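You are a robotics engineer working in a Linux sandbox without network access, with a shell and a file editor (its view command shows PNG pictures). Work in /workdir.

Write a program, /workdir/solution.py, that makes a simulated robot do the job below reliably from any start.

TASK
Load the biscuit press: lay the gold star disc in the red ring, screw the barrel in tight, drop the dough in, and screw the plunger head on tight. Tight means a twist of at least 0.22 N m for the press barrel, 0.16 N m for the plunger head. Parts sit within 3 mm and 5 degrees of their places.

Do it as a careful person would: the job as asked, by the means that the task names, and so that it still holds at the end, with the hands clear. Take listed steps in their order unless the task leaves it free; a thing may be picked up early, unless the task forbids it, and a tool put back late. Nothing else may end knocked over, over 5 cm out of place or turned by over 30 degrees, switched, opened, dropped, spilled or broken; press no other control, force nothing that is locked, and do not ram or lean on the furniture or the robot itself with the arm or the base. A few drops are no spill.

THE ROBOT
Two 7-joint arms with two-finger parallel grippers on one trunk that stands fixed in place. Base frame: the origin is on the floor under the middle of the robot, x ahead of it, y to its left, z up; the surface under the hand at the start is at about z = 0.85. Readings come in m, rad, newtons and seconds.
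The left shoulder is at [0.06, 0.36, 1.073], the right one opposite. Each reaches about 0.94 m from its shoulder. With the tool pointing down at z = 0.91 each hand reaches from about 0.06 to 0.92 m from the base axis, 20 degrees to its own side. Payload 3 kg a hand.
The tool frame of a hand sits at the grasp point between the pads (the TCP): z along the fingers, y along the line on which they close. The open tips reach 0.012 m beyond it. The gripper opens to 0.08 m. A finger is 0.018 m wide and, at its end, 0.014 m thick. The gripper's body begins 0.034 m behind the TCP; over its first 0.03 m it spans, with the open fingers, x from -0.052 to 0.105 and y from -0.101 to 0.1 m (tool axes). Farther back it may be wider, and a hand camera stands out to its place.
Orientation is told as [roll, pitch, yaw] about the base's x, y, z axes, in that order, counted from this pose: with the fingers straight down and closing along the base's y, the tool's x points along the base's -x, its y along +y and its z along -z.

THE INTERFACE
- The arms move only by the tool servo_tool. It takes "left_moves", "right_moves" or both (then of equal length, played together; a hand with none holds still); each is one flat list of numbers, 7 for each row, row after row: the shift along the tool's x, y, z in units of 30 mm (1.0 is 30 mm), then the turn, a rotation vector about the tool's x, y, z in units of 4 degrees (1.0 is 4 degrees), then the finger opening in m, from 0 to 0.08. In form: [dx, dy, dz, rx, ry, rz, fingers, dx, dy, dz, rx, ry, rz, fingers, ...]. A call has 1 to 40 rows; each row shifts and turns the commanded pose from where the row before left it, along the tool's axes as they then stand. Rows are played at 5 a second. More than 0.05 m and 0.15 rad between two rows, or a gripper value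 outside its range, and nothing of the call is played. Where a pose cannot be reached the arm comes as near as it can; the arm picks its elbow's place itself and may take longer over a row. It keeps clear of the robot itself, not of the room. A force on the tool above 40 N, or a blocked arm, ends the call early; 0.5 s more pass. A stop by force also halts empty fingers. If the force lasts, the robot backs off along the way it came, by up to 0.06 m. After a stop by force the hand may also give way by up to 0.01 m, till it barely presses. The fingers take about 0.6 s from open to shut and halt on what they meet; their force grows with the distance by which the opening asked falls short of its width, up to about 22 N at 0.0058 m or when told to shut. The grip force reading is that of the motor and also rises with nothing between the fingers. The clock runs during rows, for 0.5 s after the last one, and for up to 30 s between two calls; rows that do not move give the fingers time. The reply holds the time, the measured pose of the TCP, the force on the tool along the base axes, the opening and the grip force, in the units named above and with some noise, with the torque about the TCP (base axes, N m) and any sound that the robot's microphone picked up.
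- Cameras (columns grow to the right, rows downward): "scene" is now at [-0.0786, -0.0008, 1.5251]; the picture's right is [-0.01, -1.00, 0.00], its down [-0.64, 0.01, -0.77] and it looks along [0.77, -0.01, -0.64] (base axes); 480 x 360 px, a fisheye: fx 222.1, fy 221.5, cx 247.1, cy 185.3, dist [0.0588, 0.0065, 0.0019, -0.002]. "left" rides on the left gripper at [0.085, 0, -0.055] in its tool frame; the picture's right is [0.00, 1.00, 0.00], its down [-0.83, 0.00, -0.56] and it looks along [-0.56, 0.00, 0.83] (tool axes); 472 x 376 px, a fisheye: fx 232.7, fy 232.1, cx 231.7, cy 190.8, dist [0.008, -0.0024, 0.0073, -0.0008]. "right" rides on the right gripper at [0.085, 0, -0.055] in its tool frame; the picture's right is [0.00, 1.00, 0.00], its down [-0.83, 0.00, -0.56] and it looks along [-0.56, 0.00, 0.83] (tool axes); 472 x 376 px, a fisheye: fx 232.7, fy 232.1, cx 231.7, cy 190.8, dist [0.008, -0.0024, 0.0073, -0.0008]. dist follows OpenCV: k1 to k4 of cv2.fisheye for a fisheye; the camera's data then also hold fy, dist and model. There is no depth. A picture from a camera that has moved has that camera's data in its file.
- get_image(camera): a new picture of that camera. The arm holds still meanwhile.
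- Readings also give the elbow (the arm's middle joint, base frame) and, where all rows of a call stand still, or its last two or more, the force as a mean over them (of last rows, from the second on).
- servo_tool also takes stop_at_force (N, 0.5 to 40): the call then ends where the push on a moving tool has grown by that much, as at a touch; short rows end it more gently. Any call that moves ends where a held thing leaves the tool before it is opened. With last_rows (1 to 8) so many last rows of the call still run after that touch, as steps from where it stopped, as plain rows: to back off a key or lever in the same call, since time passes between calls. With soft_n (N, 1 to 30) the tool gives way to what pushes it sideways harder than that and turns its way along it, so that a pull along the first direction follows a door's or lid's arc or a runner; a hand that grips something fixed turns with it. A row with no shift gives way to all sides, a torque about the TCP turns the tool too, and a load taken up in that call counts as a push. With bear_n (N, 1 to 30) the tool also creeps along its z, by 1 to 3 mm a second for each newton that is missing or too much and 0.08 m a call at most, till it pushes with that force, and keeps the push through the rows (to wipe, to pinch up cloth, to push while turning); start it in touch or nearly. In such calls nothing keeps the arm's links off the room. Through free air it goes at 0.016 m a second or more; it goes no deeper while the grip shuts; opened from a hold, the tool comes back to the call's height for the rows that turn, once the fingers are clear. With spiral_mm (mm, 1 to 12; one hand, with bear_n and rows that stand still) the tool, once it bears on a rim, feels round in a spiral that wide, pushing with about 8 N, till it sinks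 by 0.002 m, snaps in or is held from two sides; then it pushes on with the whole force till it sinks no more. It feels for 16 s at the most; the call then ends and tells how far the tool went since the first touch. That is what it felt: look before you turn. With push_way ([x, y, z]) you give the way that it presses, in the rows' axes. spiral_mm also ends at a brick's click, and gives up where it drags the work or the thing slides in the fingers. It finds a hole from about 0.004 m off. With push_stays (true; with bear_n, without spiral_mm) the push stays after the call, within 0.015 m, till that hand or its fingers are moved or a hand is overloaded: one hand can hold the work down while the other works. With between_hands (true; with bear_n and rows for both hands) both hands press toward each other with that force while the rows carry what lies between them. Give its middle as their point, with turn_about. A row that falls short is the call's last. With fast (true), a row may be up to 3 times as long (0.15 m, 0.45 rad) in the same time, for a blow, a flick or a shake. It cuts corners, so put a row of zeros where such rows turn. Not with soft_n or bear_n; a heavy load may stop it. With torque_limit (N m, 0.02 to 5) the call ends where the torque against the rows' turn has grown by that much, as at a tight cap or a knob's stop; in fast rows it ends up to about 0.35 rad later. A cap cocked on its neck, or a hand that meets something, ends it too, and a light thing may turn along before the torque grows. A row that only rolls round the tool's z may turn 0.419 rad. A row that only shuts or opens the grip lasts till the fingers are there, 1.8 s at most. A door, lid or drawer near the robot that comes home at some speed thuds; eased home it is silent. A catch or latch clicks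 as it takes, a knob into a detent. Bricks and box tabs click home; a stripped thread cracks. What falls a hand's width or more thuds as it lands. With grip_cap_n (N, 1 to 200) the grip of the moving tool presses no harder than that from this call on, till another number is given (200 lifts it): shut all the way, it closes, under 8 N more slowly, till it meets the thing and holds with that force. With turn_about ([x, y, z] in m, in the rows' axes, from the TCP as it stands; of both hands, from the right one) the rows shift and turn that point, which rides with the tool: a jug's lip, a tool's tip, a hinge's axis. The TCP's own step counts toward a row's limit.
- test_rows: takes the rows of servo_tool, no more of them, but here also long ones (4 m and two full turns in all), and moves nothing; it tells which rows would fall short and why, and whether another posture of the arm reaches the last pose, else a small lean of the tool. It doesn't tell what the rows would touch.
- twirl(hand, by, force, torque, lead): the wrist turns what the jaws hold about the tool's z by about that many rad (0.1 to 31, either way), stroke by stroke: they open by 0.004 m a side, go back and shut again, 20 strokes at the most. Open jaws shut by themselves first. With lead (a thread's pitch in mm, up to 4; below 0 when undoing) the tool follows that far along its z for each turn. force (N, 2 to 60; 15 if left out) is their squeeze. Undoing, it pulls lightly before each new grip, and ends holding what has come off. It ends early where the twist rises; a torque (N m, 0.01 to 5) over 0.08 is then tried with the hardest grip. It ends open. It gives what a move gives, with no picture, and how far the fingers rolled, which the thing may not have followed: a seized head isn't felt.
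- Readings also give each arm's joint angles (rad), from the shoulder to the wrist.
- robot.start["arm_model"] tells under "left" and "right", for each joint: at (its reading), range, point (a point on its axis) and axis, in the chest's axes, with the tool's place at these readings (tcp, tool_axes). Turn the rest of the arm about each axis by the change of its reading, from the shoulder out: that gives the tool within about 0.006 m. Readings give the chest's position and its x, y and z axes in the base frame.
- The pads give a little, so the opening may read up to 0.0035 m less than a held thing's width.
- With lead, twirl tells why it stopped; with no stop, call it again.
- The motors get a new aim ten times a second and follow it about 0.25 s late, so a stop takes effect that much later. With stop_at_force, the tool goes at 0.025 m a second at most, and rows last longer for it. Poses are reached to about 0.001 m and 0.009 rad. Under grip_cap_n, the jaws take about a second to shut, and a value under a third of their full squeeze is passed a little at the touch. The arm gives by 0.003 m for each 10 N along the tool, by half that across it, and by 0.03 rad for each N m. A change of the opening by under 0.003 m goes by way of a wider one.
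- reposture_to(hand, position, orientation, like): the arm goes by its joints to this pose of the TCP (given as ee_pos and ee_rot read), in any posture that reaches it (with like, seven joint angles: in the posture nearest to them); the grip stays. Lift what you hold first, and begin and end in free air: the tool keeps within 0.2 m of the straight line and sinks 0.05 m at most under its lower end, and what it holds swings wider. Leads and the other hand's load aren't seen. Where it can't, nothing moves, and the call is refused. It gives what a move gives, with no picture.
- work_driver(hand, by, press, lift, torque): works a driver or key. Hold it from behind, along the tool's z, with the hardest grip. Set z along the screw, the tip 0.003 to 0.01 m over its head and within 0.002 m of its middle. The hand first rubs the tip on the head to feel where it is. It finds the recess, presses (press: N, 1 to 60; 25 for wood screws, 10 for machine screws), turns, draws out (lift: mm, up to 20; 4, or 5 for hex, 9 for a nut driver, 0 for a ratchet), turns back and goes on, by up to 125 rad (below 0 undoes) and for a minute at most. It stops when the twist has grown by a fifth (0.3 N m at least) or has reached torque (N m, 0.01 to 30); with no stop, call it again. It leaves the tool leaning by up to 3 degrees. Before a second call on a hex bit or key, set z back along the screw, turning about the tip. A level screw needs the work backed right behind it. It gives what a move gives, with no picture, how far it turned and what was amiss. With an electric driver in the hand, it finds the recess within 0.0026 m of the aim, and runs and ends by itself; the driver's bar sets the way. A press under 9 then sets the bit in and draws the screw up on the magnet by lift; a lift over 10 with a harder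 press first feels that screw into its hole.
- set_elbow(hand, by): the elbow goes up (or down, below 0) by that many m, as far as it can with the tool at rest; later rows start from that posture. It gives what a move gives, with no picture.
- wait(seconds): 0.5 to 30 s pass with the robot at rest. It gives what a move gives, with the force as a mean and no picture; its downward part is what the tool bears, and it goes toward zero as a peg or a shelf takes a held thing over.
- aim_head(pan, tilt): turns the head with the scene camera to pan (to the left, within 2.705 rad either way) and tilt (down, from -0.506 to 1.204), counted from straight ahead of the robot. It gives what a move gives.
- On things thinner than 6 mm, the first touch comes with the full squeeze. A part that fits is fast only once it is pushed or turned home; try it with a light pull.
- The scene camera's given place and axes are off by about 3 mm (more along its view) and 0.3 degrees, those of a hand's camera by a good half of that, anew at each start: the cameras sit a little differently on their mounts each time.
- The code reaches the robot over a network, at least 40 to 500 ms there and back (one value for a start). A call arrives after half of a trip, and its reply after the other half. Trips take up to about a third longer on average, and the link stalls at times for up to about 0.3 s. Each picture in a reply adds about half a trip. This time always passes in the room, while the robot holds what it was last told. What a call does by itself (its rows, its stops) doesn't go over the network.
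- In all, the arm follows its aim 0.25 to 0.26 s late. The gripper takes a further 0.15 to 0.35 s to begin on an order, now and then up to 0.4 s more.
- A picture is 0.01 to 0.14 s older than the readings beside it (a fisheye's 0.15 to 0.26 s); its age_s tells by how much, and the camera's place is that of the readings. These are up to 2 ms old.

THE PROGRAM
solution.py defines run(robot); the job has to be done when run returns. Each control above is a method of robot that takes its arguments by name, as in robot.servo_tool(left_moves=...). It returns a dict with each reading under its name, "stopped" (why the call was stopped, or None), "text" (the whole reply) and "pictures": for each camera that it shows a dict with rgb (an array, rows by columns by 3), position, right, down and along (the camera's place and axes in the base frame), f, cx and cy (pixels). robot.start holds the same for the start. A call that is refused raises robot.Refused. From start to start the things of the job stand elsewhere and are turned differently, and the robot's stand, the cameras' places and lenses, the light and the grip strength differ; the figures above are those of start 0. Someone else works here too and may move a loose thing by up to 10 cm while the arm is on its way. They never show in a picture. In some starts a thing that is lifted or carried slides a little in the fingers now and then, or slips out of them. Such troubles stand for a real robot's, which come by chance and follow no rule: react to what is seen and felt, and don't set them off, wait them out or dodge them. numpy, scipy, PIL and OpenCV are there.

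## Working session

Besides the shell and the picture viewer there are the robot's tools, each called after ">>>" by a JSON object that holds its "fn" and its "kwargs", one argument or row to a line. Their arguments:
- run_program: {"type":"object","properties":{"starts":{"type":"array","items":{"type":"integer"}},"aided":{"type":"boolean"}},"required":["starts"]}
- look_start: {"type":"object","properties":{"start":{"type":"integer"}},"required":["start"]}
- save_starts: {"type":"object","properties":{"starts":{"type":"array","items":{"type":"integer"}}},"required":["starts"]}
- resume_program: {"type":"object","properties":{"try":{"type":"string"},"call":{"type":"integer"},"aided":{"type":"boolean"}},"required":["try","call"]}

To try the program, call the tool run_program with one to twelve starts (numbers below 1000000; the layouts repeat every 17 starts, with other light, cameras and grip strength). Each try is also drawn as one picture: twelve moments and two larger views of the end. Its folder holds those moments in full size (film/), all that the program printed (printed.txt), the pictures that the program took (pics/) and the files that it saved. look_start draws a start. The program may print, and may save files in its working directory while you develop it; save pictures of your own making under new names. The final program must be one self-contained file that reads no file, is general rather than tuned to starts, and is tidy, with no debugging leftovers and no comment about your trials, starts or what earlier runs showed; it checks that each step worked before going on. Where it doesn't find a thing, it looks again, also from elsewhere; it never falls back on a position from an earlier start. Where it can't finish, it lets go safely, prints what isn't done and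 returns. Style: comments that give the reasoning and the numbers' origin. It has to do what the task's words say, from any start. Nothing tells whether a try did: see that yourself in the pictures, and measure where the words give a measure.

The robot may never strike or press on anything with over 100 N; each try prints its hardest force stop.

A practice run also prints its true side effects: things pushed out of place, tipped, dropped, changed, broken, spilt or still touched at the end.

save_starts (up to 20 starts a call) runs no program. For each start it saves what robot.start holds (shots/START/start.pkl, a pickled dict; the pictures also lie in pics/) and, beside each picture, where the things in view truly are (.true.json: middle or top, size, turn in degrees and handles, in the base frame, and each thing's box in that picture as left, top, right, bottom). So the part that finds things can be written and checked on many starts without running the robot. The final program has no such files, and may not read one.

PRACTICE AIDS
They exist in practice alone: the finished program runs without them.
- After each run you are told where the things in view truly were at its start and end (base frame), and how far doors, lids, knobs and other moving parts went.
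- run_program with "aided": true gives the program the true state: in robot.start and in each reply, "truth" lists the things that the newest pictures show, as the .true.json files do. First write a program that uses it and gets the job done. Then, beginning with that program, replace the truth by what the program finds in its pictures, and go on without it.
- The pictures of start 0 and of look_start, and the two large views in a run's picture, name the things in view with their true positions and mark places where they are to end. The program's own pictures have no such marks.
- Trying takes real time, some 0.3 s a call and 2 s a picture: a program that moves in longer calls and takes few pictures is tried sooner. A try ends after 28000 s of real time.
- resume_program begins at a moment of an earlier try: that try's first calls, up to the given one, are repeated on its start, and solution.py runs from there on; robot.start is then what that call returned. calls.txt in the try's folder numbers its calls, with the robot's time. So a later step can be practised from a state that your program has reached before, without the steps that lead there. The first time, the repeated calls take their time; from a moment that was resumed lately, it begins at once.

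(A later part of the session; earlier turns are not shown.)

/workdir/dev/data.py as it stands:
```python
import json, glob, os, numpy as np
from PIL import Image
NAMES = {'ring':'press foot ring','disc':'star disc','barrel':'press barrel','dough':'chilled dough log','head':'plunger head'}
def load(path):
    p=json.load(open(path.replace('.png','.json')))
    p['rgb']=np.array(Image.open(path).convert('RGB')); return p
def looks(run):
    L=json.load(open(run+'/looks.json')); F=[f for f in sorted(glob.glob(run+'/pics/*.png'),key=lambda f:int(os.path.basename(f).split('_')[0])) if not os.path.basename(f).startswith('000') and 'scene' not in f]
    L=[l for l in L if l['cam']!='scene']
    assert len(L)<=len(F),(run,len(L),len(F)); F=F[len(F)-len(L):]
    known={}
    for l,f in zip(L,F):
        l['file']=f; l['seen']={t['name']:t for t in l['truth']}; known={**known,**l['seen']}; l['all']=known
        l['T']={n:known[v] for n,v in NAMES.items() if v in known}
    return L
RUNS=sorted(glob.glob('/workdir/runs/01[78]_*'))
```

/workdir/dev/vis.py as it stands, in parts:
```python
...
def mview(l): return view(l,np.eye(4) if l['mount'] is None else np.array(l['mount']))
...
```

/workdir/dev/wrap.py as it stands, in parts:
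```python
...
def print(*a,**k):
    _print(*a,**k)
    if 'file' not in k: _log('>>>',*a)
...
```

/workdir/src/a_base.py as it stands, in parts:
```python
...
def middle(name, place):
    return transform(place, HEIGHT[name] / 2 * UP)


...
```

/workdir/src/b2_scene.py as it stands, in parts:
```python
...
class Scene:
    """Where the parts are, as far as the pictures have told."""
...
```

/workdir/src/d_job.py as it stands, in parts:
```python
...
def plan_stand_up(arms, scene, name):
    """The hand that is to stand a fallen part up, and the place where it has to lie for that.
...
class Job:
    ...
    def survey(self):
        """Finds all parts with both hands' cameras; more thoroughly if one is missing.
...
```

>>> {"fn": "resume_program", "kwargs": {
  "try": "038_start58",
  "call": 77,
  "aided": true
}}

```text
start 58: the program ran to its end; ended at 2073 s after 675 calls; force stops 1, the hardest at 40 N; side effects: none; picture: runs/042_start58/film.png
truly, at the start (base frame, m): press foot ring middle [0.791, -0.072, 0.863], turned -15.0 degrees; star disc middle [0.668, 0.306, 0.873], turned -78.0 degrees; chilled dough log middle [0.842, 0.08, 0.885], turned 139.0 degrees; press barrel middle [0.711, 0.13, 0.905], turned 12.0 degrees; plunger head middle [0.723, -0.179, 0.902], turned -123.0 degrees; flower disc middle [0.653, 0.377, 0.873], turned -78.0 degrees; ribbon disc middle [0.683, 0.236, 0.873], turned -78.0 degrees; disc stand middle [0.668, 0.306, 0.861], turned -78.0 degrees; dough dish middle [0.668, 0.015, 0.857], turned -90.0 degrees
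truly, at the end (base frame, m): press foot ring middle [0.707, -0.074, 0.863], turned -137.0 degrees; star disc middle [0.708, -0.074, 0.863], turned 96.0 degrees; chilled dough log middle [0.705, -0.074, 0.9], turned 170.0 degrees; press barrel middle [0.707, -0.074, 0.92], turned -76.0 degrees; plunger head middle [0.707, -0.074, 1.016], turned 0.0 degrees; flower disc middle [0.653, 0.377, 0.873], turned -78.0 degrees; disc stand middle [0.668, 0.306, 0.861], turned -78.0 degrees; ribbon disc middle [0.683, 0.236, 0.873], turned -78.0 degrees
Looking again, because the hand met something on its way down to the dough.
Looking again, because the right hand didn't get there (stopped in row 15 (right hand): the held thing left the tool; the commanded pose is now the measured one).
Looking again, because the right hand didn't get there (stopped in row 8 (right hand): the held thing left the tool; the commanded pose is now the measured one).
Looking again, because the right hand didn't get there (stopped in row 8 (right hand): the held thing left the tool; the commanded pose is now the measured one).
Looking again, because no hand can get at the head.
Looking again, because the right hand didn't get there (stopped in row 27 (right hand): the held thing left the tool; the commanded pose is now the measured one).
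Looking again, because no hand can get at the head.
Looking again, because the right hand didn't get there (fell short).
Done: lay the star disc in the ring.
Done: screw the barrel in tight.
Done: drop the dough in.
Done: screw the plunger head on tight.
```

>>> {"fn": "resume_program", "kwargs": {
  "try": "038_start59",
  "call": 92,
  "aided": true
}}

```text
start 59: the program ran to its end; ended at 1236 s after 288 calls; force stops 0; side effects: press barrel on the floor; press barrel was dropped, not set down; press head was dropped, not set down; press dough was dropped, not set down; picture: runs/043_start59/film.png
truly, at the start (base frame, m): press foot ring middle [0.698, -0.072, 0.863], turned -1.0 degrees; star disc middle [0.598, 0.162, 0.873], turned -99.0 degrees; chilled dough log middle [0.48, 0.173, 0.885], turned -133.0 degrees; press barrel middle [0.492, 0.071, 0.905], turned 142.0 degrees; plunger head middle [0.592, -0.251, 0.902], turned -20.0 degrees; flower disc middle [0.609, 0.233, 0.873], turned -99.0 degrees; disc stand middle [0.598, 0.162, 0.861], turned -99.0 degrees; ribbon disc middle [0.587, 0.091, 0.873], turned -99.0 degrees; dough dish middle [0.518, -0.035, 0.857], turned -90.0 degrees; drying cloth middle [0.852, 0.238, 0.851]; tapered steel bowl middle [0.86, -0.03, 0.88], turned -90.0 degrees
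truly, at the end (base frame, m): press foot ring middle [0.696, -0.075, 0.863], turned -1.0 degrees; star disc middle [0.546, 0.208, 0.857], turned -69.0 degrees; chilled dough log middle [0.737, -0.026, 0.885], turned -131.0 degrees; plunger head middle [0.66, 0.13, 0.902], turned -45.0 degrees; flower disc middle [0.608, 0.234, 0.873], turned -99.0 degrees; disc stand middle [0.596, 0.163, 0.861], turned -99.0 degrees; ribbon disc middle [0.586, 0.091, 0.873], turned -99.0 degrees
Looking again, because the barrel can't be found.
Looking again, because the barrel can't be found.
Looking again, because the barrel can't be found.
Looking again, because the barrel can't be found.
Looking again, because the barrel can't be found.
Looking again, because the barrel can't be found.
Looking again, because the barrel can't be found.
Looking again, because the barrel can't be found.
Looking again, because the barrel can't be found.
Looking again, because the barrel can't be found.
Looking again, because the barrel can't be found.
Looking again, because the barrel can't be found.
Not done: lay the star disc in the ring.
Not done: screw the barrel in tight.
Not done: drop the dough in.
Not done: screw the plunger head on tight.
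```

>>> {"fn": "resume_program", "kwargs": {
  "try": "038_start51",
  "call": 88,
  "aided": true
}}

```text
start 51: the program ran to its end; ended at 1253 s after 291 calls; force stops 0; side effects: none; picture: runs/044_start51/film.png
truly, at the start (base frame, m): press foot ring middle [0.621, 0.069, 0.863], turned -72.0 degrees; star disc middle [0.644, 0.274, 0.873], turned -89.0 degrees; chilled dough log middle [0.717, -0.154, 0.885], turned -179.0 degrees; press barrel middle [0.559, -0.193, 0.905], turned -160.0 degrees; plunger head middle [0.746, -0.034, 0.902], turned 75.0 degrees; ribbon disc middle [0.645, 0.202, 0.873], turned -89.0 degrees; dough dish middle [0.568, -0.035, 0.857], turned -90.0 degrees; disc stand middle [0.644, 0.274, 0.861], turned -89.0 degrees; flower disc middle [0.643, 0.346, 0.873], turned -89.0 degrees; drying cloth middle [0.902, 0.239, 0.851]
truly, at the end (base frame, m): press foot ring middle [0.621, 0.071, 0.863], turned -74.0 degrees; star disc middle [0.651, 0.262, 0.873], turned -82.0 degrees; chilled dough log middle [0.556, -0.042, 0.889], turned 176.0 degrees; press barrel middle [0.76, 0.328, 0.878], turned -36.0 degrees; plunger head middle [0.763, -0.021, 0.871], turned -79.0 degrees; flower disc middle [0.65, 0.342, 0.873], turned -73.0 degrees; disc stand middle [0.644, 0.274, 0.861], turned -89.0 degrees; ribbon disc middle [0.645, 0.202, 0.873], turned -89.0 degrees
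Looking again, because no hand can get at the barrel.
Looking again, because no hand can get at the barrel.
Looking again, because no hand can get at the barrel.
Looking again, because no hand can get at the barrel.
Looking again, because no hand can get at the barrel.
Looking again, because no hand can get at the barrel.
Looking again, because no hand can get at the barrel.
Looking again, because no hand can get at the barrel.
Looking again, because no hand can get at the barrel.
Looking again, because no hand can get at the barrel.
Looking again, because no hand can get at the barrel.
Looking again, because no hand can get at the barrel.
Not done: lay the star disc in the ring.
Not done: screw the barrel in tight.
Not done: drop the dough in.
Not done: screw the plunger head on tight.
```

```bash
cd /workdir; for r in 043_start59 044_start51; do echo == $r; grep -v "   guess\|parked" runs/$r/log.txt | cut -c1-330 | head -24; done; echo; grep -v "   guess\|parked\|before stroke\|twist " runs/042_start58/log.txt | cut -c1-260 | head -120
```

```text
== 043_start59
  9  206.4 survey False ['barrel'] set() head [0.659 0.129 0.85 ] err [-0.7 -1.1  0.5] tilt 0.0/0; ring [ 0.694 -0.077  0.85 ] err [-1.6 -2.2  0.5] tilt 0.0/0; disc [0.546 0.206 0.854] err [-0.4 -2.1 -1.4] tilt 6.8/11; dough [ 0.736 -0.028  0.85 ] err [-1.  -1.6  0. ] tilt 0.0/0
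 23  247.4 survey True ['barrel'] set() head [0.659 0.13  0.85 ] err [-0.9 -0.5  0.5] tilt 0.0/0; ring [ 0.695 -0.077  0.85 ] err [-1.3 -1.7  0.5] tilt 0.0/0; disc [0.545 0.206 0.854] err [-0.8 -1.6 -2. ] tilt 12.6/11; dough [ 0.736 -0.027  0.85 ] err [-1.2 -1.4  0. ] tilt 0.0/0
 23  247.4 >>> Looking again, because the barrel can't be found.
 33  293.9 survey False ['barrel'] set() head [0.66  0.129 0.85 ] err [-0.5 -1.3  0.5] tilt 0.0/0; ring [ 0.694 -0.077  0.85 ] err [-1.7 -2.3  0.5] tilt 0.0/0; disc [0.546 0.206 0.854] err [-0.5 -2.1 -1.8] tilt 6.9/11; dough [ 0.736 -0.028  0.85 ] err [-0.8 -1.6  0. ] tilt 0.0/0
 47  331.9 survey True ['barrel'] set() head [0.659 0.129 0.85 ] err [-0.7 -0.8  0.5] tilt 0.0/0; ring [ 0.695 -0.077  0.85 ] err [-1.3 -2.1  0.5] tilt 0.0/0; disc [0.545 0.206 0.853] err [-0.8 -1.8 -2.2] tilt 12.4/11; dough [ 0.736 -0.028  0.85 ] err [-1.1 -1.6  0. ] tilt 0.0/0
 47  331.9 >>> Looking again, because the barrel can't be found.
 57  378.3 survey False ['barrel'] set() head [0.659 0.129 0.85 ] err [-0.6 -1.1  0.5] tilt 0.0/0; ring [ 0.694 -0.077  0.85 ] err [-1.7 -2.   0.5] tilt 0.0/0; disc [0.546 0.206 0.854] err [-0.4 -2.2 -1.1] tilt 6.7/11; dough [ 0.736 -0.027  0.85 ] err [-0.9 -1.3  0. ] tilt 0.0/0
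 71  418.1 survey True ['barrel'] set() head [0.659 0.129 0.85 ] err [-0.9 -0.6  0.5] tilt 0.0/0; ring [ 0.695 -0.077  0.85 ] err [-1.5 -1.7  0.5] tilt 0.0/0; disc [0.546 0.206 0.853] err [-0.8 -1.7 -2. ] tilt 12.3/11; dough [ 0.736 -0.027  0.85 ] err [-1.2 -1.3  0. ] tilt 0.0/0
 71  418.1 >>> Looking again, because the barrel can't be found.
 81  464.6 survey False ['barrel'] set() head [0.66  0.129 0.85 ] err [-0.2 -1.2  0.5] tilt 0.0/0; ring [ 0.695 -0.077  0.85 ] err [-1.4 -2.2  0.5] tilt 0.0/0; disc [0.546 0.206 0.854] err [-0.2 -2.1 -1.3] tilt 6.8/11; dough [ 0.736 -0.028  0.85 ] err [-0.7 -1.6  0. ] tilt 0.0/0
 95  505.0 survey True ['barrel'] set() head [0.659 0.129 0.85 ] err [-0.7 -0.6  0.5] tilt 0.0/0; ring [ 0.695 -0.077  0.85 ] err [-1.1 -1.8  0.5] tilt 0.0/0; disc [0.546 0.206 0.854] err [-0.6 -1.6 -2. ] tilt 12.4/11; dough [ 0.736 -0.027  0.85 ] err [-1.1 -1.4  0. ] tilt 0.0/0
 95  505.0 >>> Looking again, because the barrel can't be found.
105  551.4 survey False ['barrel'] set() head [0.659 0.129 0.85 ] err [-0.7 -1.1  0.5] tilt 0.0/0; ring [ 0.694 -0.077  0.85 ] err [-1.9 -2.   0.5] tilt 0.0/0; disc [0.546 0.206 0.854] err [-0.3 -2.3 -1.4] tilt 7.0/11; dough [ 0.736 -0.027  0.85 ] err [-1.2 -1.4  0. ] tilt 0.0/0
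119  592.0 survey True ['barrel'] set() head [0.659 0.129 0.85 ] err [-0.9 -0.6  0.5] tilt 0.0/0; ring [ 0.695 -0.077  0.85 ] err [-1.5 -1.8  0.5] tilt 0.0/0; disc [0.546 0.206 0.854] err [-0.7 -1.9 -1.9] tilt 12.6/11; dough [ 0.736 -0.027  0.85 ] err [-1.2 -1.3  0. ] tilt 0.0/0
119  592.0 >>> Looking again, because the barrel can't be found.
129  638.4 survey False ['barrel'] set() head [0.659 0.129 0.85 ] err [-0.6 -1.4  0.5] tilt 0.0/0; ring [ 0.694 -0.077  0.85 ] err [-1.8 -2.2  0.5] tilt 0.0/0; disc [0.546 0.206 0.854] err [-0.4 -2.4 -1.1] tilt 7.0/11; dough [ 0.736 -0.028  0.85 ] err [-1.1 -1.6  0. ] tilt 0.0/0
143  679.3 survey True ['barrel'] set() head [0.659 0.129 0.85 ] err [-0.8 -0.7  0.5] tilt 0.0/0; ring [ 0.695 -0.077  0.85 ] err [-1.4 -1.9  0.5] tilt 0.0/0; disc [0.546 0.206 0.853] err [-0.7 -1.8 -2.2] tilt 12.5/11; dough [ 0.736 -0.027  0.85 ] err [-1.2 -1.5  0. ] tilt 0.0/0
143  679.3 >>> Looking again, because the barrel can't be found.
153  725.7 survey False ['barrel'] set() head [0.659 0.129 0.85 ] err [-0.6 -1.   0.5] tilt 0.0/0; ring [ 0.694 -0.077  0.85 ] err [-1.8 -2.   0.5] tilt 0.0/0; disc [0.546 0.206 0.854] err [-0.3 -2.1 -1.5] tilt 7.4/11; dough [ 0.736 -0.027  0.85 ] err [-0.9 -1.4  0. ] tilt 0.0/0
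167  765.5 survey True ['barrel'] set() head [0.659 0.129 0.85 ] err [-0.9 -0.6  0.5] tilt 0.0/0; ring [ 0.695 -0.077  0.85 ] err [-1.5 -1.7  0.5] tilt 0.0/0; disc [0.546 0.206 0.854] err [-0.7 -1.8 -1.8] tilt 12.6/11; dough [ 0.736 -0.027  0.85 ] err [-1.2 -1.3  0. ] tilt 0.0/0
167  765.5 >>> Looking again, because the barrel can't be found.
177  811.8 survey False ['barrel'] set() head [0.66  0.129 0.85 ] err [-0.4 -1.4  0.5] tilt 0.0/0; ring [ 0.694 -0.077  0.85 ] err [-1.7 -2.2  0.5] tilt 0.0/0; disc [0.546 0.206 0.854] err [-0.3 -2.3 -1.8] tilt 7.5/11; dough [ 0.736 -0.028  0.85 ] err [-0.9 -1.7  0. ] tilt 0.0/0
191  851.3 survey True ['barrel'] set() head [0.659 0.129 0.85 ] err [-0.8 -0.7  0.5] tilt 0.0/0; ring [ 0.695 -0.077  0.85 ] err [-1.4 -1.9  0.5] tilt 0.0/0; disc [0.546 0.206 0.853] err [-0.6 -1.8 -2.2] tilt 11.9/11; dough [ 0.736 -0.028  0.85 ] err [-1.2 -1.6  0. ] tilt 0.0/0
191  851.3 >>> Looking again, because the barrel can't be found.
== 044_start51
  9  204.5 survey False ['barrel', 'head'] set() ring [0.621 0.07  0.85 ] err [-0.3 -0.7  0.5] tilt 0.0/0; disc [0.65  0.261 0.874] err [-0.5 -1.   2.3] tilt 0.4/0; dough [ 0.556 -0.043  0.856] err [ 0.3 -0.7  1.8] tilt 0.0/0
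 23  246.4 survey True [] set() head [ 0.713 -0.032  0.889] err [-0.4 -1.3  1.8] tilt 107.6/108; barrel [0.727 0.282 0.881] err [-0.8 -1.1  2.7] tilt 89.8/89; ring [0.621 0.071 0.85 ] err [-0.4 -0.4  0.5] tilt 0.0/0; disc [0.65  0.262 0.874] err [-0.8 -0.4  2.3] tilt 0.7/0; dough [ 0.556 -0.042  0.856] err [ 0.3 -0.3  1.6] tilt 
 23  246.4 >>> Looking again, because no hand can get at the barrel.
 33  293.2 survey False ['barrel', 'head'] set() ring [0.62 0.07 0.85] err [-0.7 -0.7  0.5] tilt 0.0/0; disc [0.65  0.261 0.874] err [-1.  -1.2  2.8] tilt 0.6/0; dough [ 0.556 -0.042  0.856] err [-0.1 -0.5  1.9] tilt 0.0/0
 47  333.6 survey True [] set() head [ 0.713 -0.031  0.889] err [-0.4 -1.   1.7] tilt 107.6/108; barrel [0.727 0.282 0.88 ] err [-0.9 -0.9  2.9] tilt 89.5/89; ring [0.62  0.071 0.85 ] err [-0.6 -0.3  0.5] tilt 0.0/0; disc [0.65  0.262 0.874] err [-0.9 -0.3  2.1] tilt 0.6/0; dough [ 0.556 -0.042  0.856] err [ 0.1 -0.1  1.6] tilt 
 47  333.6 >>> Looking again, because no hand can get at the barrel.
 57  380.5 survey False ['barrel', 'head'] set() ring [0.62 0.07 0.85] err [-0.9 -0.8  0.5] tilt 0.0/0; disc [0.65  0.261 0.874] err [-0.9 -1.2  2.4] tilt 0.3/0; dough [ 0.556 -0.043  0.856] err [-0.2 -0.8  2.2] tilt 0.0/0
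 71  421.6 survey True [] set() head [ 0.713 -0.031  0.889] err [-0.5 -1.3  1.7] tilt 107.7/108; barrel [0.727 0.282 0.88 ] err [-1.1 -1.2  2.6] tilt 89.8/89; ring [0.62  0.071 0.85 ] err [-0.6 -0.4  0.5] tilt 0.0/0; disc [0.65  0.262 0.873] err [-0.9 -0.4  2. ] tilt 0.6/0; dough [ 0.556 -0.042  0.856] err [-0.  -0.4  1.6] tilt 
 71  421.6 >>> Looking again, because no hand can get at the barrel.
 81  468.6 survey False ['barrel', 'head'] set() ring [0.621 0.07  0.85 ] err [-0.5 -1.   0.5] tilt 0.0/0; disc [0.65  0.261 0.873] err [-0.5 -1.   1.8] tilt 0.3/0; dough [ 0.556 -0.043  0.856] err [ 0.  -0.9  1.7] tilt 0.0/0
 95  509.3 survey True [] set() head [ 0.713 -0.032  0.888] err [-0.4 -1.6  1.7] tilt 107.5/108; barrel [0.728 0.282 0.88 ] err [-0.6 -0.6  2.7] tilt 89.2/89; ring [0.621 0.07  0.85 ] err [-0.5 -0.6  0.5] tilt 0.0/0; disc [0.65  0.262 0.874] err [-0.8 -0.4  2. ] tilt 0.9/0; dough [ 0.556 -0.042  0.855] err [ 0.2 -0.5  1.5] tilt 
 95  509.3 >>> Looking again, because no hand can get at the barrel.
106  558.0 survey False ['barrel', 'head'] set() ring [0.62 0.07 0.85] err [-0.6 -1.   0.5] tilt 0.0/0; disc [0.65  0.261 0.874] err [-0.8 -1.3  2.4] tilt 0.4/0; dough [ 0.556 -0.043  0.856] err [-0.1 -0.9  2. ] tilt 0.0/0
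120  599.6 survey True [] set() head [ 0.713 -0.032  0.889] err [-0.6 -1.3  1.8] tilt 107.7/108; barrel [0.727 0.282 0.88 ] err [-0.8 -1.   2.7] tilt 89.6/89; ring [0.62  0.071 0.85 ] err [-0.6 -0.5  0.5] tilt 0.0/0; disc [0.65  0.261 0.874] err [-1.  -0.5  2.2] tilt 0.9/0; dough [ 0.556 -0.042  0.856] err [ 0.  -0.3  1.7] tilt 
120  599.6 >>> Looking again, because no hand can get at the barrel.
130  646.5 survey False ['barrel', 'head'] set() ring [0.62 0.07 0.85] err [-0.7 -0.7  0.5] tilt 0.0/0; disc [0.65  0.261 0.874] err [-0.8 -0.9  2.2] tilt 0.1/0; dough [ 0.556 -0.043  0.856] err [-0.  -0.6  1.9] tilt 0.0/0
144  687.8 survey True [] set() head [ 0.713 -0.031  0.889] err [-0.4 -1.1  1.7] tilt 107.6/108; barrel [0.727 0.282 0.88 ] err [-0.9 -0.7  2.8] tilt 89.5/89; ring [0.62  0.071 0.85 ] err [-0.6 -0.3  0.5] tilt 0.0/0; disc [0.65  0.262 0.874] err [-0.9 -0.3  2.1] tilt 0.6/0; dough [ 0.556 -0.042  0.856] err [ 0.1 -0.2  1.6] tilt 
144  687.8 >>> Looking again, because no hand can get at the barrel.
154  734.6 survey False ['barrel', 'head'] set() ring [0.62 0.07 0.85] err [-0.7 -0.7  0.5] tilt 0.0/0; disc [0.65  0.261 0.874] err [-0.9 -1.1  2.4] tilt 0.5/0; dough [ 0.556 -0.042  0.856] err [-0.  -0.5  2. ] tilt 0.0/0
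168  773.9 survey True [] set() head [ 0.713 -0.032  0.889] err [-0.5 -1.1  1.7] tilt 107.5/108; barrel [0.727 0.282 0.88 ] err [-0.8 -0.9  2.5] tilt 89.7/89; ring [0.62  0.071 0.85 ] err [-0.6 -0.3  0.5] tilt 0.0/0; disc [0.65  0.262 0.874] err [-0.9 -0.4  2.1] tilt 0.8/0; dough [ 0.556 -0.042  0.856] err [ 0.1 -0.2  1.6] tilt 
168  773.9 >>> Looking again, because no hand can get at the barrel.
178  820.7 survey False ['barrel', 'head'] set() ring [0.62 0.07 0.85] err [-0.5 -0.8  0.5] tilt 0.0/0; disc [0.65  0.261 0.874] err [-0.8 -1.1  2.6] tilt 0.7/0; dough [ 0.556 -0.043  0.856] err [ 0.2 -0.8  1.9] tilt 0.0/0
192  862.0 survey True [] set() head [ 0.713 -0.032  0.889] err [-0.3 -1.3  1.9] tilt 107.5/108; barrel [0.728 0.282 0.88 ] err [-0.7 -0.7  3. ] tilt 89.4/89; ring [0.62  0.071 0.85 ] err [-0.5 -0.4  0.5] tilt 0.0/0; disc [0.65  0.262 0.874] err [-0.9 -0.4  2.2] tilt 1.0/0; dough [ 0.556 -0.042  0.856] err [ 0.3 -0.4  1.6] tilt 
192  862.0 >>> Looking again, because no hand can get at the barrel.

  9  190.0 survey False ['dough', 'head'] set() barrel [0.71  0.128 0.85 ] err [-1.  -1.9  0. ] tilt 0.0/0; ring [ 0.787 -0.073  0.85 ] err [-3.8 -1.3  0.5] tilt 0.0/0; disc [0.666 0.305 0.874] err [-1.5 -1.1  2.1] tilt 1.5/0
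 23  229.9 survey True [] set() head [0.676 0.028 0.893] err [-2.4 -0.9  1.7] tilt 110.0/110; barrel [0.71  0.129 0.85 ] err [-0.5 -1.3  0. ] tilt 0.0/0; ring [ 0.79  -0.073  0.85 ] err [-1.4 -1.2  0.5] tilt 0.0/0; disc [0.667 0.306 0.873] err [-1.2 -0.3  1. ]
 25  263.3 follow grasp dough True sup 0.98 sight 0.81 err [0.3 0.8 2.3] tilt 74.3/75
 28  267.1 follow grasp dough True sup 0.99 sight 0.70 err [0.6 1.  2.2] tilt 73.0/75
 29  270.6    STOP stopped in row 11 (right hand): the force on the tool changed by as much as was asked; the commanded pose now lies on the row's line, as far along as 
 29  270.6 feel_down True [ 0.7392 -0.0332  0.9021] foot None
 29  270.6 >>> Looking again, because the hand met something on its way down to the dough.
 40  290.7 survey False ['dough', 'head'] set() barrel [0.71  0.128 0.85 ] err [-1.  -1.9  0. ] tilt 0.0/0; ring [ 0.787 -0.073  0.85 ] err [-3.5 -1.2  0.5] tilt 0.0/0; disc [0.667 0.305 0.873] err [-1.3 -1.   1.9] tilt 0.9/0
 54  330.1 survey True [] set() head [0.676 0.028 0.893] err [-3.  -1.9  2. ] tilt 109.9/110; barrel [0.71  0.129 0.85 ] err [-0.5 -1.5  0. ] tilt 0.0/0; ring [ 0.79  -0.073  0.85 ] err [-1.5 -1.3  0.5] tilt 0.0/0; disc [0.667 0.306 0.873] err [-1.  -0.2  1. ]
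 56  363.5 follow grasp dough True sup 1.00 sight 0.79 err [-0.2  1.   2.4] tilt 73.8/75
 59  367.2 follow grasp dough True sup 0.97 sight 0.70 err [0.2 0.8 2.4] tilt 72.9/75
 61  373.4 feel_down False [ 0.7398 -0.0287  0.8821] foot None
 62  375.4 TOOK dough right [ 0.7399 -0.0289  0.882   0.447   0.265  -0.581 ] w 0.0415 F 26.1 q [-0.222  0.972  0.785  1.508 -0.223  0.661  1.04 ]
 63  379.4    STOP stopped in row 15 (right hand): the held thing left the tool; the commanded pose is now the measured one
 63  379.4       | stopped in row 15 (right hand): the held thing left the tool; the commanded pose is now the measured one
 63  379.4 >>> Looking again, because the right hand didn't get there (stopped in row 15 (right hand): the held thing left the tool; the commanded pose is now the measured one).
 75  400.5 survey False ['dough', 'head'] set() barrel [0.71  0.128 0.85 ] err [-1.1 -1.9  0. ] tilt 0.0/0; ring [ 0.787 -0.073  0.85 ] err [-3.8 -1.4  0.5] tilt 0.0/0; disc [0.666 0.305 0.874] err [-1.7 -1.4  2.2] tilt 1.2/0
 89  443.0 survey True [] set() head [0.673 0.029 0.892] err [-2.4 -1.4  1.3] tilt 110.0/110; barrel [0.711 0.129 0.85 ] err [-0.4 -1.3  0. ] tilt 0.0/0; ring [ 0.789 -0.073  0.85 ] err [-1.9 -1.2  0.5] tilt 0.0/0; disc [0.667 0.306 0.873] err [-1.1 -0.5  1.1]
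 91  476.6 follow grasp dough True sup 0.96 sight 1.00 err [0.6 1.3 2.7] tilt 84.0/90
 94  480.6 follow grasp dough True sup 0.93 sight 1.00 err [0.6 2.  2.9] tilt 85.4/90
 95  485.3 feel_down False [ 0.8053 -0.1946  0.8739] foot None
 97  488.5 TOOK dough right [ 0.8044 -0.1943  0.8731  0.255   0.066  -1.152 ] w 0.0416 F 26.4 q [-0.26   0.897  0.592  1.464 -0.492  0.695  1.599]
 98  491.2    STOP stopped in row 8 (right hand): the held thing left the tool; the commanded pose is now the measured one
 98  491.2       | stopped in row 8 (right hand): the held thing left the tool; the commanded pose is now the measured one
 98  491.2 >>> Looking again, because the right hand didn't get there (stopped in row 8 (right hand): the held thing left the tool; the commanded pose is now the measured one).
110  512.4 survey False ['dough', 'head'] set() barrel [0.71  0.128 0.85 ] err [-1.1 -1.8  0. ] tilt 0.0/0; ring [ 0.787 -0.073  0.85 ] err [-4.  -1.3  0.5] tilt 0.0/0; disc [0.666 0.305 0.874] err [-1.8 -1.3  2.1] tilt 0.9/0
125  557.3 survey True [] set() head [0.673 0.03  0.892] err [-2.5 -1.4  1.3] tilt 110.1/110; barrel [0.711 0.129 0.85 ] err [-0.5 -1.3  0. ] tilt 0.0/0; ring [ 0.789 -0.073  0.85 ] err [-1.7 -1.   0.5] tilt 0.0/0; disc [0.667 0.306 0.872] err [-1.1 -0.5  1. ]
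127  591.7 follow grasp dough True sup 0.81 sight 1.00 err [-0.6 -2.2  2.9] tilt 90.8/90
130  595.8 follow grasp dough True sup 0.88 sight 1.00 err [-0.5 -2.   1.8] tilt 91.6/90
131  600.5 feel_down False [ 0.8286 -0.1997  0.873 ] foot None
132  602.4 TOOK dough right [ 0.8287 -0.1996  0.873  -0.248  -0.045   1.683 ] w 0.041 F 25.4 q [-0.148  0.929  0.48   1.342 -0.508  0.733 -1.222]
133  605.6    STOP stopped in row 8 (right hand): the held thing left the tool; the commanded pose is now the measured one
133  605.6       | stopped in row 8 (right hand): the held thing left the tool; the commanded pose is now the measured one
133  605.6 >>> Looking again, because the right hand didn't get there (stopped in row 8 (right hand): the held thing left the tool; the commanded pose is now the measured one).
145  626.8 survey False ['dough', 'head'] set() barrel [0.71  0.128 0.85 ] err [-1. -2.  0.] tilt 0.0/0; ring [ 0.787 -0.073  0.85 ] err [-3.7 -1.5  0.5] tilt 0.0/0; disc [0.666 0.305 0.873] err [-1.6 -1.1  2. ] tilt 0.8/0
159  666.6 survey True [] set() head [0.673 0.029 0.892] err [-2.3 -1.4  1.3] tilt 110.0/110; barrel [0.711 0.129 0.85 ] err [-0.4 -1.4  0. ] tilt 0.0/0; ring [ 0.789 -0.073  0.85 ] err [-1.7 -1.3  0.5] tilt 0.0/0; disc [0.667 0.306 0.872] err [-1.1 -0.3  0.9]
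161  701.3 follow grasp dough True sup 0.77 sight 1.00 err [ 0.3 -0.9  4.4] tilt 84.7/90
164  705.6 follow grasp dough True sup 0.76 sight 1.00 err [-0.4 -0.4  4.2] tilt 84.3/90
166  711.3 feel_down False [ 0.7858 -0.1955  0.8754] foot None
168  713.8 TOOK dough right [ 0.7859 -0.1974  0.8763  0.002   0.79    1.756 ] w 0.0409 F 25.9 q [ 0.042  1.105  0.651  1.075 -1.316  1.583 -0.939]
171  723.6    STOP stopped in row 10 (right hand): the force on the tool changed by as much as was asked; the commanded pose now lies on the row's line, as far along as 
171  723.6 feel_down True [ 0.7836 -0.1968  0.9034] foot ('dough', array([ 0.7826, -0.1921,  0.8502]), 0.8502)
173  726.4 let go
185  752.0 survey False ['head'] set() barrel [0.71  0.128 0.85 ] err [-0.8 -2.1  0. ] tilt 0.0/0; ring [ 0.787 -0.074  0.85 ] err [-3.6 -1.6  0.5] tilt 0.0/0; disc [0.667 0.305 0.874] err [-1.3 -1.3  2.1] tilt 1.5/0; dough [ 0.778 -0.192  0.85 ] err [-3.8 -0.
199  795.3 survey True [] set() head [0.673 0.029 0.893] err [-2.4 -1.6  1.6] tilt 110.0/110; barrel [0.711 0.129 0.85 ] err [-0.3 -1.5  0. ] tilt 0.0/0; ring [ 0.789 -0.073  0.85 ] err [-1.7 -1.4  0.5] tilt 0.0/0; disc [0.667 0.305 0.873] err [-1.  -0.6  1.2]
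199  795.3 >>> Looking again, because no hand can get at the head.
209  843.1 survey False ['head'] set() barrel [0.71  0.128 0.85 ] err [-1.  -2.2  0. ] tilt 0.0/0; ring [ 0.787 -0.073  0.85 ] err [-3.9 -1.5  0.5] tilt 0.0/0; disc [0.667 0.305 0.873] err [-1.4 -1.4  2. ] tilt 1.1/0; dough [ 0.778 -0.191  0.85 ] err [-4.3 -0.
223  883.5 survey True [] set() head [0.673 0.029 0.892] err [-2.3 -1.7  1.3] tilt 110.1/110; barrel [0.711 0.129 0.85 ] err [-0.4 -1.4  0. ] tilt 0.0/0; ring [ 0.789 -0.073  0.85 ] err [-2.  -1.3  0.5] tilt 0.0/0; disc [0.667 0.305 0.873] err [-1.1 -0.7  1.3]
230  930.8 calibrate left sup 0.99 sight 1.00 err [-1.1 -0.3  0.5] tilt 0.0/0 [ 1.2 -1.3  2.7]
232  937.3 follow grasp barrel True sup 0.80 sight 0.74 err [-0.7  0.2  0. ] tilt 0.0/0
235  941.0 follow grasp barrel True sup 0.87 sight 0.76 err [-0.4  0.   0. ] tilt 0.0/0
236  945.8 feel_down False [0.7098 0.1299 0.9367] foot None
237  947.7 TOOK barrel left [ 0.7097  0.1299  0.9368  0.      0.002  -0.326 ] w 0.0543 F 26.1 q [-0.143  0.656  0.595  1.597 -0.414  1.019  0.25 ]
237  947.7 PICKED barrel sup 0.87 sight 0.76 err [-0.4  1.   0. ] tilt 0.0/0 [-1.   0.4 86.8]
240  956.4    STOP stopped in row 10 (left hand): the force on the tool changed by as much as was asked; the commanded pose now lies on the row's line, as far along as t
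240  956.4 feel_down True [ 0.6303 -0.1135  0.9368] foot ('barrel', array([ 0.6315, -0.1139,  0.85  ]), 0.85)
242  959.3 let go
252  974.8 survey False ['head'] set() barrel [ 0.63  -0.114  0.85 ] err [-1.9 -0.   0. ] tilt 0.0/0; ring [ 0.788 -0.073  0.85 ] err [-2.5 -0.5  0.5] tilt 0.0/0; disc [0.667 0.305 0.873] err [-1.3 -0.7  1.3] tilt 1.2/0; dough [ 0.779 -0.191  0.85 ] err [-2.8 
266 1016.8 survey True [] set() head [0.673 0.03  0.892] err [-2.2 -0.3  0.7] tilt 110.1/110; barrel [ 0.63  -0.114  0.85 ] err [-1.5 -0.3  0. ] tilt 0.0/0; ring [ 0.789 -0.073  0.85 ] err [-1.6 -0.7  0.5] tilt 0.0/0; disc [0.667 0.306 0.872] err [-0.9 -0.1  0
268 1050.3 follow grasp head True sup 1.00 sight 0.98 err [-0.4  0.8  1.7] tilt 110.6/110
271 1054.3 follow grasp head True sup 0.99 sight 0.98 err [-0.1  1.2  1.5] tilt 110.5/110
272 1060.4 feel_down False [0.7245 0.0177 0.8739] foot None
274 1062.9 TOOK head right [ 0.7247  0.0186  0.8729 -0.009   0.051  -0.253 ] w 0.0068 F 25.8 q [ 0.161  1.065  0.616  1.059 -0.539  1.211  0.976]
275 1069.2    STOP stopped in row 27 (right hand): the held thing left the tool; the commanded pose is now the measured one
275 1069.2       | heard: thud
275 1069.2       | stopped in row 27 (right hand): the held thing left the tool; the commanded pose is now the measured one
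275 1069.2 >>> Looking again, because the right hand didn't get there (stopped in row 27 (right hand): the held thing left the tool; the commanded pose is now the measured one).
288 1091.9 survey False ['head'] set() barrel [ 0.63  -0.114  0.85 ] err [-1.9  0.1  0. ] tilt 0.0/0; ring [ 0.789 -0.073  0.85 ] err [-2.5 -0.5  0.5] tilt 0.0/0; disc [0.667 0.305 0.873] err [-1.3 -0.7  1.4] tilt 1.4/0; dough [ 0.779 -0.191  0.85 ] err [-2.5 
302 1133.8 survey True [] set() head [ 0.641 -0.243  0.887] err [-1.6 -0.2  0.8] tilt 107.3/108; barrel [ 0.631 -0.114  0.85 ] err [-1.3 -0.2  0. ] tilt 0.0/0; ring [ 0.789 -0.073  0.85 ] err [-1.7 -0.6  0.5] tilt 0.0/0; disc [0.667 0.306 0.872] err [-1.  -0.1
302 1133.8 >>> Looking again, because no hand can get at the head.
312 1181.5 survey False ['head'] set() barrel [ 0.63  -0.114  0.85 ] err [-1.9  0.   0. ] tilt 0.0/0; ring [ 0.789 -0.073  0.85 ] err [-2.5 -0.6  0.5] tilt 0.0/0; disc [0.667 0.306 0.872] err [-1.3 -0.5  0.9] tilt 0.8/0; dough [ 0.779 -0.191  0.85 ] err [-2.6 
326 1223.5 survey True [] set() head [ 0.64  -0.243  0.888] err [-1.9 -0.2  1.1] tilt 107.5/108; barrel [ 0.631 -0.114  0.85 ] err [-1.3 -0.3  0. ] tilt 0.0/0; ring [ 0.789 -0.073  0.85 ] err [-1.6 -0.7  0.5] tilt 0.0/0; disc [0.667 0.306 0.872] err [-0.9 -0.1
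332 1267.5 calibrate right sup 0.87 sight 1.00 err [ 0.4 -0.3  0.5] tilt 0.0/0 [-0.7  0.4  1. ]
334 1274.1 follow grasp dough True sup 0.94 sight 1.00 err [ 0.3 -0.3  0. ] tilt 0.0/0
337 1278.2 follow grasp dough True sup 0.95 sight 1.00 err [1.4 0.  0. ] tilt 0.0/0
338 1282.2 feel_down False [ 0.7819 -0.1903  0.9042] foot None
340 1285.3 TOOK dough right [ 0.7836 -0.1913  0.9043 -0.007  -0.005   0.182 ] w 0.0415 F 26.1 q [-0.229  0.918  0.681  1.295 -0.595  1.124  0.328]
340 1285.3 PICKED dough sup 0.95 sight 1.00 err [1.4 0.  0. ] tilt 0.0/0 [ 0.4  0.7 54.3]
343 1294.5    STOP stopped in row 10 (right hand): the force on the tool changed by as much as was asked; the commanded pose now lies on the row's line, as far along as 
343 1294.5 feel_down True [0.6307 0.1198 0.9042] foot ('dough', array([0.6307, 0.1199, 0.8499]), 0.8499)
345 1297.2 let go
357 1319.1 survey False ['head'] set() barrel [ 0.631 -0.114  0.85 ] err [-1.4 -0.4  0. ] tilt 0.0/0; ring [ 0.79  -0.073  0.85 ] err [-1.5 -1.2  0.5] tilt 0.0/0; disc [0.667 0.306 0.872] err [-0.6 -0.4  0.3] tilt 0.9/0; dough [0.629 0.119 0.85 ] err [-0.9 -0.
372 1362.7 survey True [] set() head [ 0.641 -0.244  0.888] err [-1.8 -0.2  1. ] tilt 107.5/108; barrel [ 0.631 -0.114  0.85 ] err [-1.1 -0.4  0. ] tilt 0.0/0; ring [ 0.79  -0.073  0.85 ] err [-1.5 -1.1  0.5] tilt 0.0/0; disc [0.667 0.306 0.872] err [-0.8 -0.2
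374 1395.9 follow grasp head True sup 1.00 sight 0.98 err [-0.5 -0.1  1.5] tilt 108.4/108
377 1400.2 follow grasp head True sup 1.00 sight 0.74 err [-0.1 -0.   0.6] tilt 108.4/108
378 1406.2 feel_down False [ 0.6928 -0.2233  0.8704] foot None
380 1408.8 TOOK head right [ 0.6919 -0.2274  0.8702  0.      0.604   0.311 ] w 0.0066 F 26.2 q [-0.021  1.025  0.435  1.028 -0.361  1.766  0.066]
383 1417.3    STOP stopped in row 8 (right hand): the force on the tool changed by as much as was asked; the commanded pose now lies on the row's line, as far along as t
383 1417.3 feel_down True [ 0.7798 -0.4778  0.8747] foot ('head', array([ 0.7679, -0.5283,  0.893 ]), 0.893)
385 1420.3       | right hand out of reach, approached as far as the arm can: row 2 (row 2: the arm is stretched; short by 0.009 m and 0.0 rad)
385 1420.3 let go
388 1423.9 follow grasp head True sup 0.99 sight 0.98 err [ 0.4 -1.3  0.9] tilt 108.6/108
391 1428.2 follow grasp head True sup 1.00 sight 0.72 err [ 0.3 -0.7 -0.2] tilt 108.3/108
393 1435.6 feel_down False [ 0.7843 -0.4589  0.865 ] foot None
395 1438.2 TOOK head right [ 0.7821 -0.4592  0.865  -0.005   0.789   1.15  ] w 0.0068 F 26.3 q [ 0.209  1.133 -0.328  0.923 -0.41   1.48  -1.026]
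398 1448.0    STOP stopped in row 10 (right hand): the force on the tool changed by as much as was asked; the commanded pose now lies on the row's line, as far along as 
398 1448.0 feel_down True [ 0.7829 -0.4629  0.9275] foot ('head', array([ 0.7801, -0.4845,  0.8597]), 0.8597)
400 1451.0 let go
411 1470.8 survey False [] set() head [ 0.789 -0.496  0.85 ] err [-0.  -1.3  0.5] tilt 0.0/0; barrel [ 0.631 -0.114  0.85 ] err [-1.3 -0.4  0. ] tilt 0.0/0; ring [ 0.79  -0.073  0.85 ] err [-1.5 -1.1  0.5] tilt 0.0/0; disc [0.667 0.306 0.872] err [-0.9 -0.4  0
413 1486.8 follow grasp ring True sup 0.99 sight 1.00 err [ 0.6 -0.2  0.5] tilt 0.0/0
416 1490.5 follow grasp ring True sup 0.96 sight 1.00 err [ 0.5 -0.5  0.5] tilt 0.0/0
418 1495.2 feel_down False [ 0.7919 -0.0732  0.8791] foot None
419 1497.1 TOOK ring right [ 0.7919 -0.0732  0.8791 -0.004   0.499   2.241 ] w 0.0645 F 25.4 q [ 0.113  1.056  0.613  1.11  -1.121  1.213 -1.314]
419 1497.1 PICKED ring sup 0.96 sight 1.00 err [ 0.5 -0.5 -0.5] tilt 0.0/0 [-14.6  -0.   25.2]
420 1500.8       | right hand out of reach, approached as far as the arm can: row 13 (row 13: the arm is stretched; short by 0.001 m and 0.07 rad)
420 1500.8 >>> Looking again, because the right hand didn't get there (fell short).
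423 1507.8    STOP stopped in row 10 (right hand): the force on the tool changed by as much as was asked; the commanded pose now lies on the row's line, as far along as 
423 1507.8 feel_down True [ 0.7921 -0.073   0.879 ] foot ('ring', array([ 0.7918, -0.0723,  0.8499]), 0.8499)
425 1510.7 let go
436 1531.4 survey False [] set() head [ 0.789 -0.497  0.85 ] err [ 0.3 -1.5  0.5] tilt 0.0/0; barrel [ 0.631 -0.115  0.85 ] err [-1.3 -0.6  0. ] tilt 0.0/0; ring [ 0.79  -0.074  0.85 ] err [-1.1 -1.2  0.5] tilt 0.0/0; disc [0.668 0.306 0.871] err [-0.3 -0.  -0
438 1544.5 follow grasp ring True sup 0.79 sight 1.00 err [ 1.1 -0.2  0.5] tilt 0.0/0
441 1548.3 follow grasp ring True sup 0.94 sight 1.00 err [ 0.8 -0.4  0.5] tilt 0.0/0
442 1551.7 feel_down False [ 0.791  -0.0715  0.8788] foot None
444 1554.8 TOOK ring right [ 0.7924 -0.0732  0.8789  0.      0.25    2.239 ] w 0.0646 F 25.7 q [ 0.195  1.016  0.387  1.059 -0.641  1.119 -1.55 ]
444 1554.8 PICKED ring sup 0.94 sight 1.00 err [-0.2 -0.4 -0.5] tilt 0.0/0 [-7.4  0.6 27.9]
447 1564.1    STOP stopped in row 10 (right hand): the force on the tool changed by as much as was asked; the commanded pose now lies on the row's line, as far along as 
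447 1564.1 feel_down True [ 0.6935 -0.0832  0.8819] foot ('ring', array([ 0.693 , -0.0828,  0.853 ]), 0.853)
449 1566.9 let go
450 1566.9 follow set_up ring True sup 0.91 sight 1.00 err [0.1 0.1 0.5] tilt 0.0/0
461 1587.0 survey False [] set() head [ 0.788 -0.496  0.85 ] err [-1.1 -0.7  0.5] tilt 0.0/0; barrel [ 0.631 -0.115  0.85 ] err [-1.5 -0.8  0. ] tilt 0.0/0; ring [ 0.693 -0.084  0.85 ] err [-1.3 -0.6  0.5] tilt 0.0/0; disc [0.668 0.306 0.871] err [-0.4 -0.1 -0
```

View /workdir/runs/043_start59/film.png

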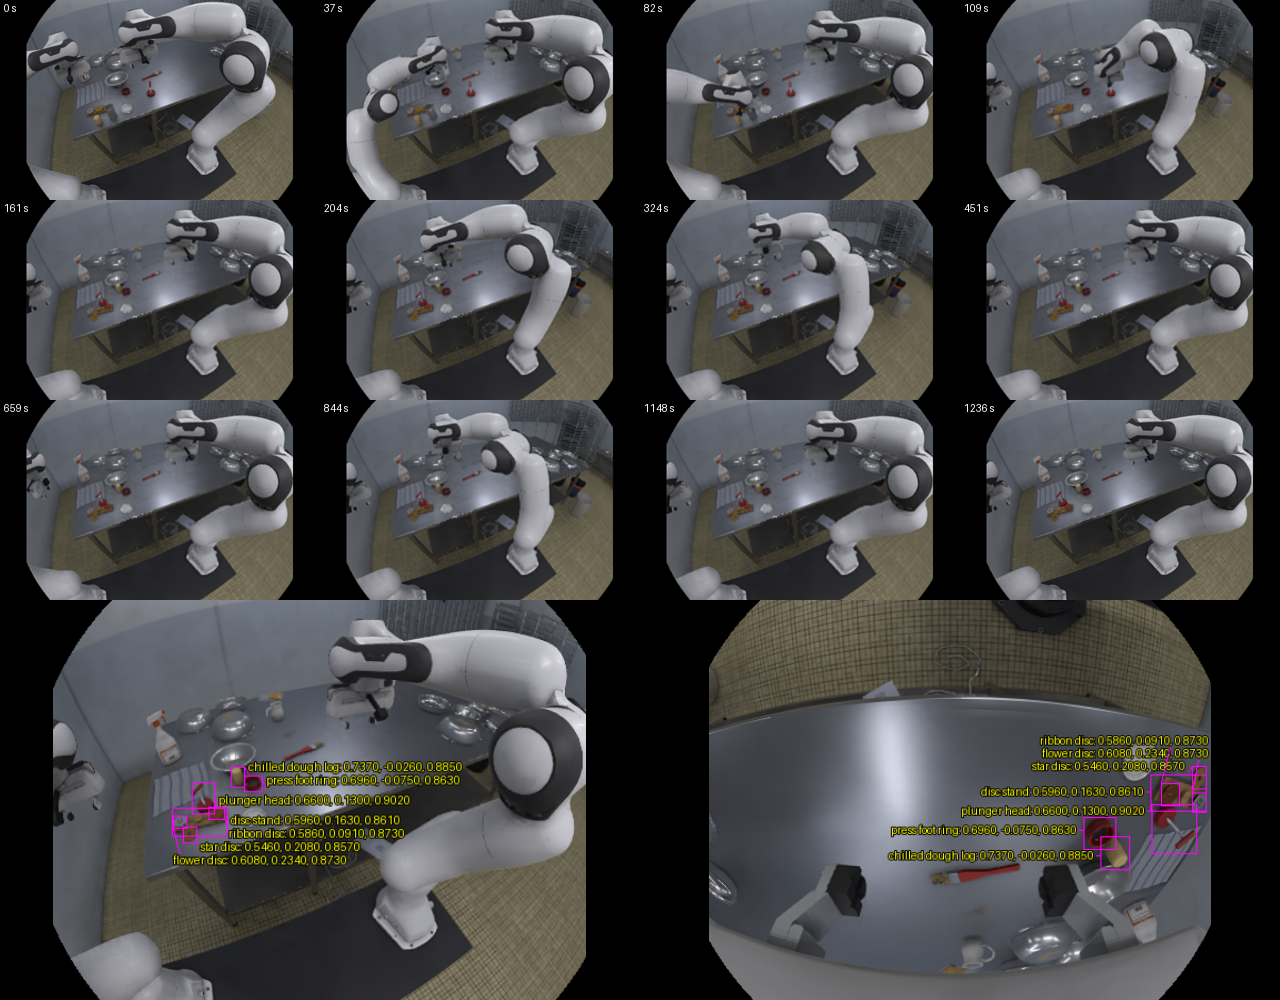

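```bash
cd /workdir/dev; cat > /tmp/v.py <<'EOF'
import sys; sys.path.insert(0,'/workdir/dev')
from vis import *
L=[l for l in looks('/workdir/runs/044_start51') if l['tag']=='survey'][:10]
sc=Scene(); print(sc.survey([mview(l) for l in L],True))
pickle.dump((sc.places,[tuple(t) for t in sc.stand],sc.free),open('sc51.pkl','wb'))
arm,place=plan_stand_up(ARMS,sc,'barrel'); print(arm.side,middle('barrel',place),middle('barrel',sc.places['barrel']))
EOF
python /tmp/v.py; grep -n "def plan_stand_up" -A40 ../src/d_job.py
```

```text
[]
right [ 0.66 -0.36  0.88] [0.76 0.33 0.88]
112:def plan_stand_up(arms, scene, name):
113-    """The hand that is to stand a fallen part up, and the place where it has to lie for that.
114-
115-    It can stay where it is only if it lies flat on the table.
116-    """
117-    now, others, options = scene.places[name], scene.tubes_except([name]), []
118-    spots = GRID[::20, ::20][scene.free[::20, ::20] > 0.06]
119-    height, angle = LYING[name]
120-    here = [now] if abs(tilt(now) - angle) < 0.1 and now[2, 3] < TABLE_Z + height + 0.004 else []
121-    for arm in arms:
122-        ways = product(spots, arm.sign * np.array([0, -np.pi / 2]))
123-        for place in here + [lying(name, xy, arm.bearing(xy) + way) for xy, way in ways]:
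124-            _, taking, giving = stand_up_poses(arm, name, place)
125-            ends = np.array([place[:3, 3], taking[:3]])
126-            room = min(distance_aside(ends, tube).min() for tube in others) - 0.05
127-            effort = 0.01 * (place is not now) + 0.01 * apart(place, now)
128-            marks = [mark(arm, scene, name, pose) for pose in (taking, giving)]
129-            options.append((min(room, *marks) - effort, arm, place))
130-    return best(options)[1:]
131-
132-
133-def plan_shift(arms, scene, name, goal):
134-    """The hand, the depth and the two poses that lay a fallen part in another place."""
135-    now, options = scene.places[name], []
136-    depths = [0.05] if name == "head" else HEIGHT[name] * np.array([0.5, 0.35, 0.65, 0.2, 0.8])
137-    leans = ([(roll, 0) for roll in (0, 0.25, -0.25, 0.45, -0.45)]
138-             + [(0, pitch) for pitch in (0.3, -0.3, 0.6, -0.6)])
139-    for arm, depth, (roll, pitch), backwards in product(arms, depths, leans, (False, True)):
140-        poses = [side_grasp(arm, name, place, depth, roll, tilt(place) - np.pi / 2 + pitch,
141-                            backwards) for place in (now, goal)]
142-        marks = [mark(arm, scene, name, pose) for pose in poses]
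143-        options.append((min(marks) - 0.005 * np.hypot(roll, pitch), arm, depth, *poses))
144-    if best(options)[0] < LEAST_MARK:
145-        raise HemmedIn(name)
146-    return best(options)[1:]
147-
148-
149-def distances_from(point):
150-    return np.linalg.norm(GRID - point[:2], axis=-1)
151-
152-
```

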